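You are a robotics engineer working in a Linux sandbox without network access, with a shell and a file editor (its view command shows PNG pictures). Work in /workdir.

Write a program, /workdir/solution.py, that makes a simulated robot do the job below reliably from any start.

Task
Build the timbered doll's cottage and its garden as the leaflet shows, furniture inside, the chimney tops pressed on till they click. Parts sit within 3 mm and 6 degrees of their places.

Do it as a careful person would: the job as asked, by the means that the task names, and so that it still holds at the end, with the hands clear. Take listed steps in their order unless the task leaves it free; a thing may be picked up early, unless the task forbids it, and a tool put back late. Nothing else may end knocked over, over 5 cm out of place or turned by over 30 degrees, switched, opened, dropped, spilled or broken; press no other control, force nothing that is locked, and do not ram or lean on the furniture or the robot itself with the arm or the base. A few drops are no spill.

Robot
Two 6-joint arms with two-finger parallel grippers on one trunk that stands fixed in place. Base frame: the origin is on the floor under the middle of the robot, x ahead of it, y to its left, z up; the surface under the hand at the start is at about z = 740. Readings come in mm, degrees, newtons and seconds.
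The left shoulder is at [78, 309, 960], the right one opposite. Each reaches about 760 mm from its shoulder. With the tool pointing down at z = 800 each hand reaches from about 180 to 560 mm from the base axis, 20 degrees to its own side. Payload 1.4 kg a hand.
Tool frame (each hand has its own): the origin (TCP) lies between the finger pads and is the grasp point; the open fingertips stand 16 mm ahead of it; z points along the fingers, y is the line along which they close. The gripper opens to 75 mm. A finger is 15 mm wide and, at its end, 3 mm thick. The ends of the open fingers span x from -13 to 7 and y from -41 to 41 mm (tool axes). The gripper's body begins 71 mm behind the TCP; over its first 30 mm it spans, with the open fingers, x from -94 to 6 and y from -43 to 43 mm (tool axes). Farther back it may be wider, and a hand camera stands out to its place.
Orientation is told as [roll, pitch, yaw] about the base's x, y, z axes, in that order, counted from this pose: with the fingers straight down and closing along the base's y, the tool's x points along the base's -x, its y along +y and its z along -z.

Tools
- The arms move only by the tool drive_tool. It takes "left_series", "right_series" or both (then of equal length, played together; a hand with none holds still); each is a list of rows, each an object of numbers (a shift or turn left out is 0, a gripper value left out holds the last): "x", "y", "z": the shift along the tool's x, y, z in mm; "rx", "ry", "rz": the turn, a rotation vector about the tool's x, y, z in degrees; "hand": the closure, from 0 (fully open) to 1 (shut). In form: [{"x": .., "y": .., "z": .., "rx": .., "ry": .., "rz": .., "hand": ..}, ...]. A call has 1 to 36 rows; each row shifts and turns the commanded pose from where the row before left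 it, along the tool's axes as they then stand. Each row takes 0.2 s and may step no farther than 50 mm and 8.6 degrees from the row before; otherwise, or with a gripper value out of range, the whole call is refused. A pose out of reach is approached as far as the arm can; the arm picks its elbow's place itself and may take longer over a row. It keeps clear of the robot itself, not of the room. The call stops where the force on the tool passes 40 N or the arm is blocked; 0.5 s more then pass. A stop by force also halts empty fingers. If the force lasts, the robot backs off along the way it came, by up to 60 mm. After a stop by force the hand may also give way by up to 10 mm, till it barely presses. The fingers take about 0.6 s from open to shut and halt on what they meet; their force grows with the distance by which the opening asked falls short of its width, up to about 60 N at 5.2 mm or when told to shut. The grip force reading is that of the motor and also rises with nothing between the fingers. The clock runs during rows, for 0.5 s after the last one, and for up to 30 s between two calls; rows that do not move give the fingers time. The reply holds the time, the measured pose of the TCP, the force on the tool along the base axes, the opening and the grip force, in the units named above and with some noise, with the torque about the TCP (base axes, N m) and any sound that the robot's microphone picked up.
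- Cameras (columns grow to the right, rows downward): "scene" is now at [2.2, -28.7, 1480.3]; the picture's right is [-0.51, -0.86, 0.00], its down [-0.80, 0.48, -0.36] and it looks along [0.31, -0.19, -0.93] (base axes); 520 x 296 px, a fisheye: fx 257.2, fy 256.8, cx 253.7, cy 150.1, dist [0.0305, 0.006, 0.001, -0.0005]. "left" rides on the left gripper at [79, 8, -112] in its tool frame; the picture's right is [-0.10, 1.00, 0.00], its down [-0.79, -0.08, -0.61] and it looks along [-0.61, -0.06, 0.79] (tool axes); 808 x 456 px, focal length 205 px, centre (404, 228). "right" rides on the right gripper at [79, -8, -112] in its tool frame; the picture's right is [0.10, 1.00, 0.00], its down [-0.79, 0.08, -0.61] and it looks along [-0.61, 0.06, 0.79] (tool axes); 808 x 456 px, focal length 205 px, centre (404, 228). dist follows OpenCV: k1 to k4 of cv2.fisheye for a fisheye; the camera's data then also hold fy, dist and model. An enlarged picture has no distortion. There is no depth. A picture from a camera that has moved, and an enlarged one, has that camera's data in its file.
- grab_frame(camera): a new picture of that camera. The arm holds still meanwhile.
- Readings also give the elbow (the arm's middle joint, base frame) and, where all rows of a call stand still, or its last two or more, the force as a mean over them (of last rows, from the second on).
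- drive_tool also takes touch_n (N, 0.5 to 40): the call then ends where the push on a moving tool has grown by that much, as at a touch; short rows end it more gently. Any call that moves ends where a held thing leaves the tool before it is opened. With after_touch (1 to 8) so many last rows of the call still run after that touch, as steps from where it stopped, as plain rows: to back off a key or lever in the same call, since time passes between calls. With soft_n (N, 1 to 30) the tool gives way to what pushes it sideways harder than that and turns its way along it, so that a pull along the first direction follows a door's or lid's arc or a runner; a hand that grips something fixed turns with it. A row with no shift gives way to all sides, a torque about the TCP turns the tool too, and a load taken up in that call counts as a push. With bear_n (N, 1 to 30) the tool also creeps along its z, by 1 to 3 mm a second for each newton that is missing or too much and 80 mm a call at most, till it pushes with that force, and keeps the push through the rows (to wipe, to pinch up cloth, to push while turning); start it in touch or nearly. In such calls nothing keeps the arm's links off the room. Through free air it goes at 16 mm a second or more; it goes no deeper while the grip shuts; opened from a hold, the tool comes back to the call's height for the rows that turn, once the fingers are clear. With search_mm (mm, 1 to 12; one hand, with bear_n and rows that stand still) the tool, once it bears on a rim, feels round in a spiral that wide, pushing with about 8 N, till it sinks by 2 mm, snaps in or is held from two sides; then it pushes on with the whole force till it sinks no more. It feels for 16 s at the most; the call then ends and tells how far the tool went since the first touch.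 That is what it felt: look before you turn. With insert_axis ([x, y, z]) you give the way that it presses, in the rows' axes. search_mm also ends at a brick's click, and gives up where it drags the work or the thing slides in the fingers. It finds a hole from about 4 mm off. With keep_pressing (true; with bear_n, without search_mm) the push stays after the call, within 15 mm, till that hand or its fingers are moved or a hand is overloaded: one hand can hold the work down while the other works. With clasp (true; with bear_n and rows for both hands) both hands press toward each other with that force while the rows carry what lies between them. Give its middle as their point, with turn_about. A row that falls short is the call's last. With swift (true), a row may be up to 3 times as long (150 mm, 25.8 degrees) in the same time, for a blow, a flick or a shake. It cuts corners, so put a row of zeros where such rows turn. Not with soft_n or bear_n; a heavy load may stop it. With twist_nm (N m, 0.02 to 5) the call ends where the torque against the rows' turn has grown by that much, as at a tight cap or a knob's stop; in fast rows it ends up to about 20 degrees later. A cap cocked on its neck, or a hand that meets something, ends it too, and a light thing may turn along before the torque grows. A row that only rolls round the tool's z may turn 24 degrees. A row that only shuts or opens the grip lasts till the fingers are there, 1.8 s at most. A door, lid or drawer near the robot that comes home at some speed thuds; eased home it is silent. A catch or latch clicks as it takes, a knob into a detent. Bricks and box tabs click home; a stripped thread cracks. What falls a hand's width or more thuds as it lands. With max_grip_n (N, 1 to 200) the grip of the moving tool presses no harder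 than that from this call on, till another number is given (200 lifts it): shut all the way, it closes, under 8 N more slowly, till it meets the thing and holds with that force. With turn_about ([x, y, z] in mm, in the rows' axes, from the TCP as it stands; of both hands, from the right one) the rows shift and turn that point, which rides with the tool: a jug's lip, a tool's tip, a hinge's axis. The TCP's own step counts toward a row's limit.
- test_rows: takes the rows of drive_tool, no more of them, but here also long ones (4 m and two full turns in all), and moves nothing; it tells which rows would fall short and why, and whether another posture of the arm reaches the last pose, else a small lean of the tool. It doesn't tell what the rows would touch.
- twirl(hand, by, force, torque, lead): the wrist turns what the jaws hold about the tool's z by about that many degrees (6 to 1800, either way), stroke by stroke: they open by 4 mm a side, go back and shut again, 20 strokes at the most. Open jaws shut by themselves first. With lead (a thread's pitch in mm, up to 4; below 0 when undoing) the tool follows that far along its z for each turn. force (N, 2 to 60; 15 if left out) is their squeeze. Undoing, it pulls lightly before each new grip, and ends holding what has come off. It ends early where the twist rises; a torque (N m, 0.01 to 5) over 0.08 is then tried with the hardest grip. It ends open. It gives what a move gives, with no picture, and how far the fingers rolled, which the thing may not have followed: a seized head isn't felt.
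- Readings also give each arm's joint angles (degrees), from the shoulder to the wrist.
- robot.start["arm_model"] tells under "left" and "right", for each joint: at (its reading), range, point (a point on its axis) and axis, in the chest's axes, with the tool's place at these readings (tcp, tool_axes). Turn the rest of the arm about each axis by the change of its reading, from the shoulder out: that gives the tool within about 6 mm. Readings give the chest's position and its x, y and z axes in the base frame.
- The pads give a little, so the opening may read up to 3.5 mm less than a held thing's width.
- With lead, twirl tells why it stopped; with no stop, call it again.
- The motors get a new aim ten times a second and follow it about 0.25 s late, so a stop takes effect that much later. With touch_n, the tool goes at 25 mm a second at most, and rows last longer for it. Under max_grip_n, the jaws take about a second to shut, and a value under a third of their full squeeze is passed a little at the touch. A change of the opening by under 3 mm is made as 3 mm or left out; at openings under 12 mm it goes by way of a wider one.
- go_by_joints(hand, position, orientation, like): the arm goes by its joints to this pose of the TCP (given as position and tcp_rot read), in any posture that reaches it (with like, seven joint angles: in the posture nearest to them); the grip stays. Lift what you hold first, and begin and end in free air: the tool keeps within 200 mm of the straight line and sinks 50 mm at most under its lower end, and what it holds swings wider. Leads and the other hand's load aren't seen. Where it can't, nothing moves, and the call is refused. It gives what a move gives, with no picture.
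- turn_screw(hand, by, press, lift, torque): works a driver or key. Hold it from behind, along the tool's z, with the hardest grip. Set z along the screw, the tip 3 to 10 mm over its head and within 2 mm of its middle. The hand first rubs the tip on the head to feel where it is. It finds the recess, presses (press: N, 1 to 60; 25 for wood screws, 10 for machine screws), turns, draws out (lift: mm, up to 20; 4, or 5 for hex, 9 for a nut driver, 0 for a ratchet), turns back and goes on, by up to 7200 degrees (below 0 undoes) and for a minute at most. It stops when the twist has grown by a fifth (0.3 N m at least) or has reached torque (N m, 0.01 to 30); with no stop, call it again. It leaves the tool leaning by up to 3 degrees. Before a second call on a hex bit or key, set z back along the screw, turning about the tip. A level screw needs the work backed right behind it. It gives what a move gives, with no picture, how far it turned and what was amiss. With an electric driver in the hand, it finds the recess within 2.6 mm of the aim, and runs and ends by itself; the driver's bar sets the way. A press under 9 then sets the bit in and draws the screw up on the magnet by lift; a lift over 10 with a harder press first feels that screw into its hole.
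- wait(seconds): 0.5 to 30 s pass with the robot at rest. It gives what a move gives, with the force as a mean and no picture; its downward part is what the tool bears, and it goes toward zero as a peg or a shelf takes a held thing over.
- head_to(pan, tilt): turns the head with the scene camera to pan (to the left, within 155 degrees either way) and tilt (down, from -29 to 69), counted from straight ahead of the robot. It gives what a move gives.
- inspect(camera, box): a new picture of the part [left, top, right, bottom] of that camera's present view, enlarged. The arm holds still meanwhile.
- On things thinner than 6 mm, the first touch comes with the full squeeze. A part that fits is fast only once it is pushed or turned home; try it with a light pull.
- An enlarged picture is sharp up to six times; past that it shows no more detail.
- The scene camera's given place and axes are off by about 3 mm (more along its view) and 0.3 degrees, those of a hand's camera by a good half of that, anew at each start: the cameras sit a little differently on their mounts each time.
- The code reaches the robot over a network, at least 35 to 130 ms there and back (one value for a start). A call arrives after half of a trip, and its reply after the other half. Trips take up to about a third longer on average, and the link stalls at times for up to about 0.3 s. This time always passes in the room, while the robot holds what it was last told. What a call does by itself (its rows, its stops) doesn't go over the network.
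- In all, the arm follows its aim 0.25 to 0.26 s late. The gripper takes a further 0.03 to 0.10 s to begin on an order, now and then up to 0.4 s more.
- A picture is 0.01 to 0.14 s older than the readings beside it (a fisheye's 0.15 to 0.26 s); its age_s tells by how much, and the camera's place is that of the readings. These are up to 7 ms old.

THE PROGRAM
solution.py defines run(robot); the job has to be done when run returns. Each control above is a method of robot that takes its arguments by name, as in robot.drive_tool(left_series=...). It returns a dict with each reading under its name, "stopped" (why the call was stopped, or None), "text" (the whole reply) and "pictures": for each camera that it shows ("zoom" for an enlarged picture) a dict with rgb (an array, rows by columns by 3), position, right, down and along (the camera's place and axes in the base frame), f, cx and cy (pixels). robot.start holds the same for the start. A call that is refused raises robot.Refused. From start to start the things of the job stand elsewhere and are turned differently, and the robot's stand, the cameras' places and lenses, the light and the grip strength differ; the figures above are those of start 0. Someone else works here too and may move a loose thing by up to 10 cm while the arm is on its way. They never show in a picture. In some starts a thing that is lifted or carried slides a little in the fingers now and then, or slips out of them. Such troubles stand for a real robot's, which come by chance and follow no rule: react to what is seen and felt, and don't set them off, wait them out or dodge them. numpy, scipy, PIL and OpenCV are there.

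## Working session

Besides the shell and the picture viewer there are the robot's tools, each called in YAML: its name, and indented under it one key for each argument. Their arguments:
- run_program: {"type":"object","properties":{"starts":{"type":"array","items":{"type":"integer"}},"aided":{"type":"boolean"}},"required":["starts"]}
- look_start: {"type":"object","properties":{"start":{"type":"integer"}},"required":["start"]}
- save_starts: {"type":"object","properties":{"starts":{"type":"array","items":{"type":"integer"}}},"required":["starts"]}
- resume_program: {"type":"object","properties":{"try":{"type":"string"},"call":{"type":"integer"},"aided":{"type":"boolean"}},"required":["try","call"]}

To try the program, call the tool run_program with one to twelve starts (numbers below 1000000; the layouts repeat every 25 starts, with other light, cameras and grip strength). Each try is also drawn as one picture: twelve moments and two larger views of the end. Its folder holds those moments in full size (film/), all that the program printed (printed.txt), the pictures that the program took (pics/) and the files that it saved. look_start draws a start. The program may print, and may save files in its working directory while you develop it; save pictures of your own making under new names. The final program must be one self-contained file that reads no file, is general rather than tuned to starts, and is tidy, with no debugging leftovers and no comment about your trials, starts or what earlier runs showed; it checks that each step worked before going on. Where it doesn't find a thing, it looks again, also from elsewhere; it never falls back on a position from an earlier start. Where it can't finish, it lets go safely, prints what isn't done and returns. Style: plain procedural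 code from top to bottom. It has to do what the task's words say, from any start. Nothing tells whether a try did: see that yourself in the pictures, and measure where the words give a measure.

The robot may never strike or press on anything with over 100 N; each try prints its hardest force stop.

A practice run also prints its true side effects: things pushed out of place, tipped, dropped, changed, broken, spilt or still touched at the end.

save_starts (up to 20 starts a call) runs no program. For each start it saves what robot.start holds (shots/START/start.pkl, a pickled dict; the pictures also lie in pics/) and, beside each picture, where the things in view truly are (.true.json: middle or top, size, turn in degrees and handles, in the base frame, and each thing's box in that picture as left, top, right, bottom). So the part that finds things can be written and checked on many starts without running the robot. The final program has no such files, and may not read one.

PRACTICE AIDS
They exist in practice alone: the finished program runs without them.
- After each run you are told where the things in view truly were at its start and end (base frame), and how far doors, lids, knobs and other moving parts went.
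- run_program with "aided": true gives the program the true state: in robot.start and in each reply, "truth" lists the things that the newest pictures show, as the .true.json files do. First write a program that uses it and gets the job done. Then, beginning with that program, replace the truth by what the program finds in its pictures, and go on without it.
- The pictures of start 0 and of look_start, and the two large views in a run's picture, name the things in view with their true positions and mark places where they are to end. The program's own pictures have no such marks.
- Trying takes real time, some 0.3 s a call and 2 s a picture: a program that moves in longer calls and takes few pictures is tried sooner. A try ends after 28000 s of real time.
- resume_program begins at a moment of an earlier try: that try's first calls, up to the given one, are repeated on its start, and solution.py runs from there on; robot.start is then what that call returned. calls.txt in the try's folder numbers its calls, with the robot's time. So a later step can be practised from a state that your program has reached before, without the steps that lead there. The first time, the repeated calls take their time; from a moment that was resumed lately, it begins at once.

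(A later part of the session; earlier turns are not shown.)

```bash
cd /workdir && wc -l src/*.py && cat src/y_run.py
```

```text
   171 src/a_geom.py
   256 src/b_kit.py
   236 src/c_see.py
   178 src/d_arm.py
   148 src/e_plan.py
   376 src/e_route.py
   172 src/f_move.py
   180 src/g_look.py
   360 src/h_find.py
   366 src/i_work.py
   116 src/y_run.py
  2559 total


# ---------------------------------------------------------------------------
# The job
# ---------------------------------------------------------------------------

def new_job(robot):
    job = {"robot": robot, "arms": {hand: make_arm(robot.start, hand) for hand in HANDS}, "parts": [], "clicks": 0,
           "dice": np.random.default_rng(0), "eye": np.eye(4), "kit": pose((520, 0, 749))}
    holders = list(HOLDERS)
    for name, goal, depth in STEPS:
        holder = next((holder for holder in holders if holder[0] == name), None)
        job["parts"].append({"kind": name, "goal": goal, "depth": depth, "hand": None, "done": False, "seen at": np.zeros(3),
                             "tried": [], "clicked": False, "T": flat_pose(*holders.pop(holders.index(holder))[1:3]) if holder else None})
    for arm, side in zip(job["arms"].values(), (1, -1)):
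        arm["kit"] = inverse(job["kit"])
        arm["park"] = solve_joints(arm, pose((200, 420 * side, 980), turn(Z, 30 * side) @ DOWN))[0]
    return job


def get_bearings(job):
    """Finds the kit, learns the arms' errors and finds the loose parts."""
    for hand, arm in job["arms"].items():
        drive(job, hand, eased(arm, arm["q"], arm["park"], 70))
    find_kit(job)
    for hand in HANDS:
        calibrate_mount(job, hand)
        calibrate_arm(job, hand)
        park(job, hand)
    DEBUG_save(job, "calibrated")


def recover(job):
    """After a mishap: notes what has slipped from the fingers and frees the hands."""
    for hand, arm in job["arms"].items():
        if arm["held"] and not holds(job, arm["held"]):
            note_free(job, arm["held"], None)
        if arm_clearance(arm, surroundings(job, hand), arm["q"], arm["width"], 10, load_of(arm)) < 5:
            lift(job, hand, 15)


def attempt(job, step, *arguments):
    """Does a step and returns its result; after a mishap it frees the hands and returns None."""
    try:
        return step(job, *arguments)
    except (Mishap, job["robot"].Refused) as mishap:
        print(f"{step.__name__}: {mishap}")
    if step is not recover:
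        attempt(job, recover)
    return None


def advance(job, part):
    """Does the next thing for a part; returns False if there is nothing that can be done."""
    if part["T"] is None and not part["hand"]:
        return survey(job, [part], part["seen at"])
    if part["kind"] == "pot" and not part["end seen"]:
        look_at_end(job, part)
    elif needs_pressing(job, part):
        press_home(job, part)
    else:
        leg = next_leg(job, part)
        DEBUG_leg(job, part, leg)
        if leg is None:
            return False
        {"take": take, "table": set_down, "hand": hand_over, "goal": fit_in}[leg["to"]](job, part, leg)
    return True


def put_away(job, part):
    """Puts a held part down wherever there is room for it; returns False if there is none."""
    kind, arm, ground = KINDS[part["kind"]], job["arms"][part["hand"]], ground_of(job)
    grounds = widened(ground)
    for place in resting_places(job, kind, ground, rests_of(kind)):
        leg = some_of(stances(arm, held_grip(part), variants(kind, place), 40, grounds), 0)
        if np.isfinite(leg["cost"]) and arm_fits(job, part, part["hand"], leg["tool"], part["width"]):
            set_down(job, part, leg)
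            return True
    return False


def build_in(job, part):
    """Gets one part into its place; tells whether that worked. Where it is stuck, it puts the part down and looks anew."""
    dead_ends = 0
    for _ in range(24):
        if attempt(job, advance, part) is False:
            dead_ends += 1
            if part["hand"]:
                attempt(job, put_away, part)
            elif dead_ends > 1:
                part["T"] = None
        if part["done"] or dead_ends > 3:
            break
    for _ in range(3):
        if part["hand"]:
            attempt(job, put_away, part)
    return part["done"]


def build(job):
    attempt(job, survey, missing_parts(job), (0, 500))
    DEBUG_save(job, "surveyed")
    for part in job["parts"]:
        if not part["done"] and not build_in(job, part) and part["kind"] not in ("pot", "barrel", "tree", "fence"):
            break
        DEBUG_save(job, part["kind"])
    for hand in HANDS:
        attempt(job, park, hand)
    left = [part["kind"] for part in job["parts"] if not part["done"]]
    print("Not done: " + ", ".join(left) if left else "The cottage and its garden are built.")


def run(robot):
    job = new_job(robot)
    get_bearings(job)
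    build(job)
```

```bash
cd /workdir && cat src/i_work.py
```

```text
# ---------------------------------------------------------------------------
# Taking, passing and fitting parts
# ---------------------------------------------------------------------------

FIRM, LIGHT = 200, 8  # limits of the grip's force


def corners_of(kind, T, margin=4.0):
    return apply(T, box_corners(kind["shape"]["low"].min(0) - margin, kind["shape"]["high"].max(0) + margin))


def nearest_variant(kind, T, like):
    """The pose that puts a part where T does and is most like the pose like."""
    if not kind["turns"]:
        R = T[:3, :3].T @ like[:3, :3]
        return T @ flat_pose(0, 0, 0, np.degrees(np.arctan2(R[1, 0] - R[0, 1], R[0, 0] + R[1, 1])))
    return min(variants(kind, T), key=lambda variant: gap(variant, like)[1])


def foot_errors(kind, T, goal):
    """How far the corners of a part's underside are beside their places at the most, and how far above them."""
    points = kind["shape"]["points"]
    foot = box_corners(points[points[:, 2] < 3].min(0), points[points[:, 2] < 3].max(0)) * [1, 1, 0] * bool(kind["turns"])
    errors = apply(T, foot) - apply(goal, foot)
    return np.linalg.norm(errors[:, :2], axis=1).max(), errors[:, 2].max()


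def opening_for(job, part, hand, tool, width):
    """How wide the fingers may be opened around a part without meeting anything."""
    around = surroundings(job, hand, [part])
    rooms = {extra: clearance(around, finger_points(tool, width + extra), 3) for extra in (12, 9, 6)}
    return next(width + extra for extra, room in rooms.items() if room > rooms[6] - 0.3)


def holds(job, part):
    return job["arms"][part["hand"]]["width"] > max(part["width"] - 4.5, 0.6)


def note_held(job, part, hand, leg, tool):
    """Notes that a hand has shut on a part, having aimed for the pose tool."""
    slide = twist_between(np.eye(4), inverse(tool) @ tool_of(job["arms"][hand])) * [1, 0, 1, 0, 1, 0]
    job["arms"][hand]["held"] = part
    part.update({"hand": hand, "T": None, "in hand": inverse(leg["G"] @ nudged(np.eye(4), slide)), "width": leg["width"],
                 "pad": leg["pad"], "expected": leg["expected"], "likeness": 0.7})


def note_free(job, part, T):
    part.update({"seen at": part_pose(job, part)[:3, 3], "T": T})
    job["arms"][part["hand"]]["held"], part["hand"] = None, None


def close_on(job, hand, tool, width, newtons=FIRM):
    """Slides the open fingers over a part to the true pose tool, and shuts them; tells whether they hold it."""
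    arm = job["arms"][hand]
    approach(job, hand, backed(tool, BACK_OFF + 6), backed(tool, 20))
    for tolerance in (1.2, 1.5, 1.8, 4):
        error = approach(job, hand, backed(tool, 16), tool)
        DEBUG("   close_on", error[:3], np.degrees(error[3:]))
        if "out of reach" in job["reply"]["text"] and np.linalg.norm(error[:3]) > 3:
            break
        if np.linalg.norm(error[:3]) < tolerance:
            set_opening(job, hand, 0, max_grip_n=newtons)
            DEBUG("   grip", arm["width"], width, job["reply"][hand + "_grasp_force"])
            return max(width - 4.5, 0.6) < arm["width"] < width + (2 if newtons == FIRM else 6)
    return False


def lift(job, hand, rise, **options):
    """Raises the tool straight up, and then further from the shoulder."""
    arm, tool = job["arms"][hand], tool_of(job["arms"][hand])
    aims = aims_through(arm, line(tool, shifted(tool, rise * Z), 7)) if rise else [arm["aim"]]
    q = solve_joints(arm, aims[-1])[0]
    drive(job, hand, aims + eased(arm, q, q - [0, 3.5, 0, 0, 0, 0], 30), still=0, **options)


def withdraw(job, hand, opening):
    """Opens the fingers and draws them back."""
    tool = tool_of(job["arms"][hand])
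    set_opening(job, hand, opening)
    glide(job, hand, line(tool, shifted(backed(tool, BACK_OFF), 3 * Z), 7))


def take(job, part, leg):
    """Picks a part up, unless a last look shows that it does not lie as was thought."""
    hand, kind, thought = leg["hand"], KINDS[part["kind"]], part["T"]
    opening = opening_for(job, part, hand, leg["tool"], leg["width"] + abs(leg["lean"]) / 3)
    part["tried"].append((hand, leg["tool"]))
    arrive(job, hand, backed(leg["tool"], BACK_OFF), opening)
    take_stock(job, hand, corners_of(kind, thought, 90))
    if part["T"] is not thought:
        return
    view, bodies = look(job, hand, corners_of(kind, thought, 8)), scenery(job, [part])
    T, _, found = fit_part(kind, [view], bodies, thought, spread((2.5, 2.5, 0.6), (1.5, 1.5, 4)), (16, 10, 6, 3))
    DEBUG("   last look %.2f" % found, twist_between(thought, T)[:3], np.degrees(twist_between(thought, T)[3:]))
    DEBUG_view(view, bodies, dict(part, T=T), "take")
    part["T"] = T if is_there(kind, T, [view], bodies, found) else None
    if part["T"] is None:
        take_stock(job, hand, corners_of(kind, thought, 120))
        return
    if gap(T, thought)[0] > 5 or gap(T, thought)[1] > 8:
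        return
    # Leaning pads would wrench a part that stands in a slot, so they hold it lightly till it is out.
    tool = T @ inverse(thought) @ leg["tool"]
    if not close_on(job, hand, tool, leg["width"], LIGHT if leg["lean"] else FIRM):
        withdraw(job, hand, opening)
        return
    note_held(job, part, hand, leg, tool)
    lift(job, hand, rise_at(part, T))
    if leg["lean"]:
        set_opening(job, hand, 0, max_grip_n=FIRM)
        DEBUG("   tightened", job["arms"][hand]["width"], job["reply"][hand + "_grasp_force"])


def find_in_hand(job, part, views, bodies):
    """Where a part that has slid or turned between the pads may be now."""
    kind, tool, dice = KINDS[part["kind"]], tool_of(job["arms"][part["hand"]]), job["dice"]
    views = [weigh(view, bodies, 4) for view in views]

    def vary(trials, step):
        slide = dice.normal(0, step, (len(trials), 3))
        return jostled(kind, trials, np.c_[4 * slide[:, :2] @ tool[:3, [0, 2]].T, 0.2 * slide[:, 2:] * tool[:3, 1]])

    seeds = vary(np.tile(part_pose(job, part), (1500, 1, 1)), 2.5)
    return climb(seeds, lambda trials: support_for(kind, trials, views)[0], vary)[0][0]


def measure_held(job, part, hands, points=np.zeros((0, 3))):
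    """Finds how a held part sits in the hand, from views that also take in points; returns the views."""
    kind, T = KINDS[part["kind"]], part_pose(job, part)
    if not holds(job, part):
        raise Mishap(f"the {part['kind']} has slipped out")
    views, bodies = [look(job, hand, np.r_[corners_of(kind, T), points]) for hand in hands], scenery(job, [part])
    seen, cov, found = fit_part(kind, views, bodies, T, spread(2, 2), (14, 8, 5, 3, 2))
    if found < 0.8 * part["likeness"] or not is_there(kind, seen, views, bodies, found):
        wider = [look(job, hand, np.r_[corners_of(kind, T, 25), points]) for hand in hands]
        guess = fit_part(kind, wider, bodies, find_in_hand(job, part, wider, bodies), spread(2, 3), (14, 8, 5, 3))[0]
        again = fit_part(kind, views, bodies, guess, spread(2, 2), (8, 5, 3, 2))
        DEBUG("   searched in hand %.2f -> %.2f" % (found, again[2]), gap(seen, again[0]))
        seen, cov, found = again if again[2] > found + 0.03 else (seen, cov, found)
    DEBUG("   held %.2f" % found, ["%.2f" % v["found"] for v in views], twist_between(T, seen)[:3], np.degrees(twist_between(T, seen)[3:]), "sd", np.sqrt(np.diag(cov))[:3])
    DEBUG_view(views, bodies, dict(part, T=seen), "held")
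    if found < 0.25:
        raise Mishap(f"the {part['kind']} cannot be made out in the hand")
    part.update({"in hand": inverse(tool_of(job["arms"][part["hand"]])) @ seen, "likeness": found})
    return views


def let_go(job, part):
    hand = part["hand"]
    relax(job, hand)
    opening = opening_for(job, part, hand, tool_of(job["arms"][hand]), part["width"])
    note_free(job, part, part_pose(job, part))
    withdraw(job, hand, opening)


def stand_up(job, part, lean, hands):
    """Loosens the grip on a panel that leans in the mouths of its grooves, and nudges it upright so that it slides down."""
    hand, kind, T = part["hand"], KINDS[part["kind"]], part_pose(job, part)
    tool, pad, goal = tool_of(job["arms"][hand]), apply(T, part["pad"]), nearest_variant(kind, part["goal"], T)
    wrist, slack = apply(tool, WRIST), 4 + 10 * np.tan(np.radians(abs(lean) + 8))
    axis = np.cross(pad - wrist, -unit(T[:3, 2] * [1, 1, 0]))
    relax(job, hand)
    note_free(job, part, T)
    set_opening(job, hand, part["width"] + 2 * slack)
    last = tool
    for further in (-1, 2, 5, 8):
        angle = np.degrees((part["pad"][2] * np.sin(np.radians(abs(lean))) + slack + further) / np.linalg.norm(axis))
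        nudge = turned(tool, turn(axis, angle), wrist)
        glide(job, hand, line(last, nudge, 1.5), still=4)
        views, last = [look(job, watcher, corners_of(kind, goal, 8)) for watcher in hands], nudge
        seen, _, found = fit_part(kind, views, scenery(job, [part]), goal, spread(1, 1), (5, 3, 2))
        DEBUG("   nudged", further, "found %.2f" % found, gap(seen, goal))
        if found > 0.55 and gap(seen, goal)[0] < 2:
            break
    withdraw(job, hand, part["width"] + 2 * slack + 3)


def set_down(job, part, leg):
    """Puts a held part on the mat, to be taken anew."""
    hand = part["hand"]
    arm = job["arms"][hand]
    arrive(job, hand, shifted(leg["tool"], 18 * Z))
    measure_held(job, part, [hand])
    tool = leg["T"] @ inverse(part["in hand"])
    if gap(tool, leg["tool"])[0] > 6 or gap(tool, leg["tool"])[1] > 8:
        return
    approach(job, hand, shifted(tool, 24 * Z), shifted(tool, 6 * Z))
    drive(job, hand, [aim_for(arm, T) for T in line(shifted(tool, 6 * Z), tool, 3)] + [aim_for(arm, tool, -2 * Z)])
    let_go(job, part)
    part["T"] = leg["T"]
    lift(job, hand, 0)


def hand_over(job, part, leg):
    """Passes a held part to the other hand."""
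    giver, taker = part["hand"], other_hand(part["hand"])
    thought, width = part["in hand"], part["width"]
    park(job, taker)
    travel(job, giver, joints_for(job["arms"][giver], leg["T"] @ inverse(thought)))
    grip = leg["turn"] @ leg["G"]
    travel(job, taker, joints_for(job["arms"][taker], backed(part_pose(job, part) @ grip, STAND_OFF)), leg["width"] + 12)
    approach(job, taker, backed(part_pose(job, part) @ grip, STAND_OFF - 3), backed(part_pose(job, part) @ grip, 45), 0.9)
    measure_held(job, part, [taker, giver])
    if gap(thought, part["in hand"])[0] > 4 or gap(thought, part["in hand"])[1] > 6:
        return
    tool = part_pose(job, part) @ grip
    if not close_on(job, taker, tool, leg["width"]):
        withdraw(job, taker, leg["width"] + 12)
        return
    job["arms"][giver]["held"] = None
    note_held(job, part, taker, leg, tool)
    withdraw(job, giver, width + 12)
    glide(job, giver, line(tool_of(job["arms"][giver]), backed(tool_of(job["arms"][giver]), 30), 15), still=0)
    park(job, giver)


def call_watcher(job, hand, points):
    """Brings the other hand's camera to see points from another side than a hand's own; returns the hands that see."""
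    helper = other_hand(hand)
    own = unit(((tool_of(job["arms"][hand]) @ job["arms"][hand]["mount"])[:3, 3] - points.mean(0)) * [1, 1, 0])
    return [hand] + [helper] * go_to_view(job, helper, points, lambda sides: 4 * (sides @ own) ** 2 + 2.5 * sides[:, 2] ** 2)


def measure_bearer(job, part, views):
    bearer = bearer_of(job, part)
    if bearer:
        T, _, found = fit_part(KINDS[bearer["kind"]], views, scenery(job, [bearer]), bearer["T"], spread(0.8, 0.5), (8, 5, 3, 2))
        DEBUG("   bearer %.2f" % found, twist_between(bearer["goal"], T)[:3], np.degrees(twist_between(bearer["goal"], T)[3:]))
        bearer["T"] = T if found > 0.4 else bearer["T"]


def fit_in(job, part, leg):
    """Lowers a held part into its place, guided by the cameras, and lets it go."""
    hand, kind, depth = part["hand"], KINDS[part["kind"]], part["depth"]
    arm, lean = job["arms"][hand], turn(np.cross(leg["tool"][:3, 1], Z), leg["lean"])

    def place(sunk):
        goal = nearest_variant(kind, goal_of(job, part), leg["T"])
        return pose(goal[:3, 3] + (depth - sunk) * Z, lean @ goal[:3, :3])

    def tool(sunk):
        return place(sunk) @ inverse(part["in hand"])

    def measure():
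        measure_bearer(job, part, measure_held(job, part, hands, mouth))

    def errors(sunk):
        return foot_errors(kind, part_pose(job, part), place(sunk))

    def lower(start, end, newtons):
        aims = [aim_for(arm, T) for T in line(tool(start), tool(end), 4)]
        drive(job, hand, aims + [aim_for(arm, tool(end), -Z * newtons * share) for share in (0.5, 1)])
        DEBUG("   lowered to", end, "errors %.2f %.2f" % errors(end), arm["force"])

    planned, mouth = tool(0), corners_of(kind, place(0), 6) * [1, 1, 0] + (place(0)[2, 3] + 2) * Z
    part["tried"].append((hand, planned))
    arrive(job, hand, tool(-12))
    hands = call_watcher(job, hand, np.r_[mouth, corners_of(kind, place(-4), 0)])
    measure()
    if gap(planned, tool(0))[0] > 6 or gap(planned, tool(0))[1] > 7:
        return
    first, loose = min(leg["sunk"], 8), leg["lean"] or part["kind"] == "pot"
    for attempt in range(12):
        for rehearsal in range(6):
            approach(job, hand, tool(-4 - RUN_UP), tool(-4))
            DEBUG("   hover %.2f %.2f" % errors(-4))
            if errors(-4)[0] < 0.5 + 0.1 * rehearsal and abs(errors(-4)[1]) < 3:
                break
        measure()
        DEBUG("   aligned %.2f %.2f" % errors(-4))
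        if errors(-4)[0] < 0.9 + 0.05 * attempt:
            lower(-4, first, 1 if leg["lean"] else 3)
            measure()
            DEBUG("   entered %.2f %.2f" % errors(first))
            if errors(first)[1] < (first - 2.5 if loose else 1.3 + 0.25 * (first - 3)):
                break
    else:
        lift(job, hand, 15)
        raise Mishap(f"the {part['kind']} does not go in")
    if leg["sunk"] > first:
        lower(first, leg["sunk"], 3)
    if leg["lean"]:
        stand_up(job, part, leg["lean"], hands)
    else:
        let_go(job, part)
    check_placed(job, part, hands)
    lift(job, hand, 0)


def check_placed(job, part, hands):
    """Measures how a part that was let go sits, and marks it done if that is well."""
    kind, bodies, left_at = KINDS[part["kind"]], scenery(job, [part]), part["T"]
    part["T"] = goal = nearest_variant(kind, goal_of(job, part), left_at)
    views = [look(job, hand, np.r_[corners_of(kind, goal, 8), corners_of(kind, left_at, 8)]) for hand in hands]
    T, _, found = fit_part(kind, views, bodies, goal, spread(2, 2), (14, 8, 5, 3, 2))
    if found < 0.6:
        fits = [fit_part(kind, views, bodies, guess, spread(2, 2), (14, 8, 5, 3, 2)) for guess in line(goal, left_at, 6)]
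        T, _, found = max(fits + [(T, None, found + 0.05)], key=lambda result: result[2])
    off, angle = gap(T, nearest_variant(kind, goal, T))
    DEBUG("   placed %.2f off %.2f angle %.2f" % (found, off, angle), T[:3, 3] - part["goal"][:3, 3])
    DEBUG_view(views, bodies, dict(part, T=T), "placed")
    part["T"] = T if is_there(kind, T, views, bodies, found) else None
    # The chimney and its pots will share the roof's error.
    limit = min(1.3 + 0.15 * len(part["tried"]), 2.2) if part["kind"] == "roof" else 2
    part["done"] = part["T"] is not None and off < limit and angle < 3.5 and (part["clicked"] or part["kind"] != "pot")


def needs_pressing(job, part):
    """Whether a pot stands on its peg and has yet to click."""
    if part["kind"] != "pot" or part["hand"] or part["T"] is None:
        return False
    beside, above = foot_errors(KINDS["pot"], part["T"], goal_of(job, part))
    return beside < 2.5 and above < 6 and part["T"][2, 2] > 0.97


def pressing_pose(job, part, top):
    """The hand, and the pose of its shut fingertips, that can best press straight down on a point."""
    angles = np.stack(np.meshgrid(np.arange(0, 360, 20), np.arange(178, 135, -7), np.arange(0, 360, 20)), -1).reshape(-1, 3)
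    tools = np.tile(np.eye(4), (len(angles), 1, 1))
    tools[:, :3, :3] = Rotation.from_euler("ZYZ", angles, degrees=True).as_matrix()
    weights = np.exp(-(tools[:, 2, :3] @ FINGERTIPS.T) / 0.4)
    tools[:, :3, 3] = top - np.einsum("ijk,ik->ij", tools[:, :3, :3], weights @ FINGERTIPS / weights.sum(1, keepdims=True))
    room, options = room_costs(tools, np.zeros(len(tools)), widened(ground_of(job, [part]))), []
    for hand, arm in job["arms"].items():
        cost = room + reach_costs(arm, tools, 25) + bad_luck(part, hand, tools)
        for k in np.argsort(cost)[:min(60, np.isfinite(cost).sum())]:
            give = gap(aim_for(arm, tools[k]), aim_for(arm, tools[k], -20 * Z))[0]
            options.append((cost[k] + give / 25, hand, k))
    return next(((hand, tools[k]) for _, hand, k in sorted(options) if arm_fits(job, part, hand, tools[k])), (None, None))


def press_home(job, part):
    """Presses a pot down with shut fingertips, harder and harder, till it clicks."""
    kind, height = KINDS[part["kind"]], KINDS[part["kind"]]["shape"]["high"][:, 2].max()
    thought = apply(part["T"], height * Z)
    hand, tool = pressing_pose(job, part, thought)
    if hand is None:
        raise Mishap("no way to press on the pot")
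    arm, clicks = job["arms"][hand], job["clicks"]
    part["tried"].append((hand, tool))
    arrive(job, hand, shifted(tool, 14 * Z), 0)
    hands = call_watcher(job, hand, corners_of(kind, part["T"], 12))
    views = [look(job, watcher, corners_of(kind, part["T"], 20)) for watcher in hands]
    T, _, found = fit_part(kind, views, scenery(job, [part]), part["T"], spread(1.5, 1), (14, 8, 5, 3, 2))
    part["T"] = T if found > 0.4 else part["T"]
    tool = shifted(tool, apply(part["T"], height * Z) - thought)
    for tolerance in (0.8, 1.0, 1.2, 1.5):
        error = approach(job, hand, shifted(tool, (5 + RUN_UP) * Z), shifted(tool, 5 * Z))
        DEBUG("   over the pot %.2f" % found, error[:3], "tilt %.0f" % angle_between(tool[:3, 2], -Z))
        if np.linalg.norm(error[:2]) < tolerance:
            break
    try:
        glide(job, hand, line(shifted(tool, 5 * Z), tool, 3), still=0)
        for newtons in range(8, 36, 3):
            drive(job, hand, [aim_for(arm, tool, -Z * share) for share in (newtons - 2, newtons)], still=1)
            DEBUG("   pressed", newtons, twist_between(tool, tool_of(arm))[:3], arm["force"], job["clicks"])
            if job["clicks"] > clicks:
                break
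        drive(job, hand, [aim_for(arm, tool, -Z * share) for share in range(newtons - 3, 0, -4)], still=0)
    except Mishap as mishap:
        print(f"pressing the pot: {mishap}")
    part["clicked"] = part["clicked"] or job["clicks"] > clicks
    drive(job, hand, [aim_for(arm, T, heading=-1) for T in line(tool, shifted(tool, 24 * Z), 8)])
    check_placed(job, part, hands)
```

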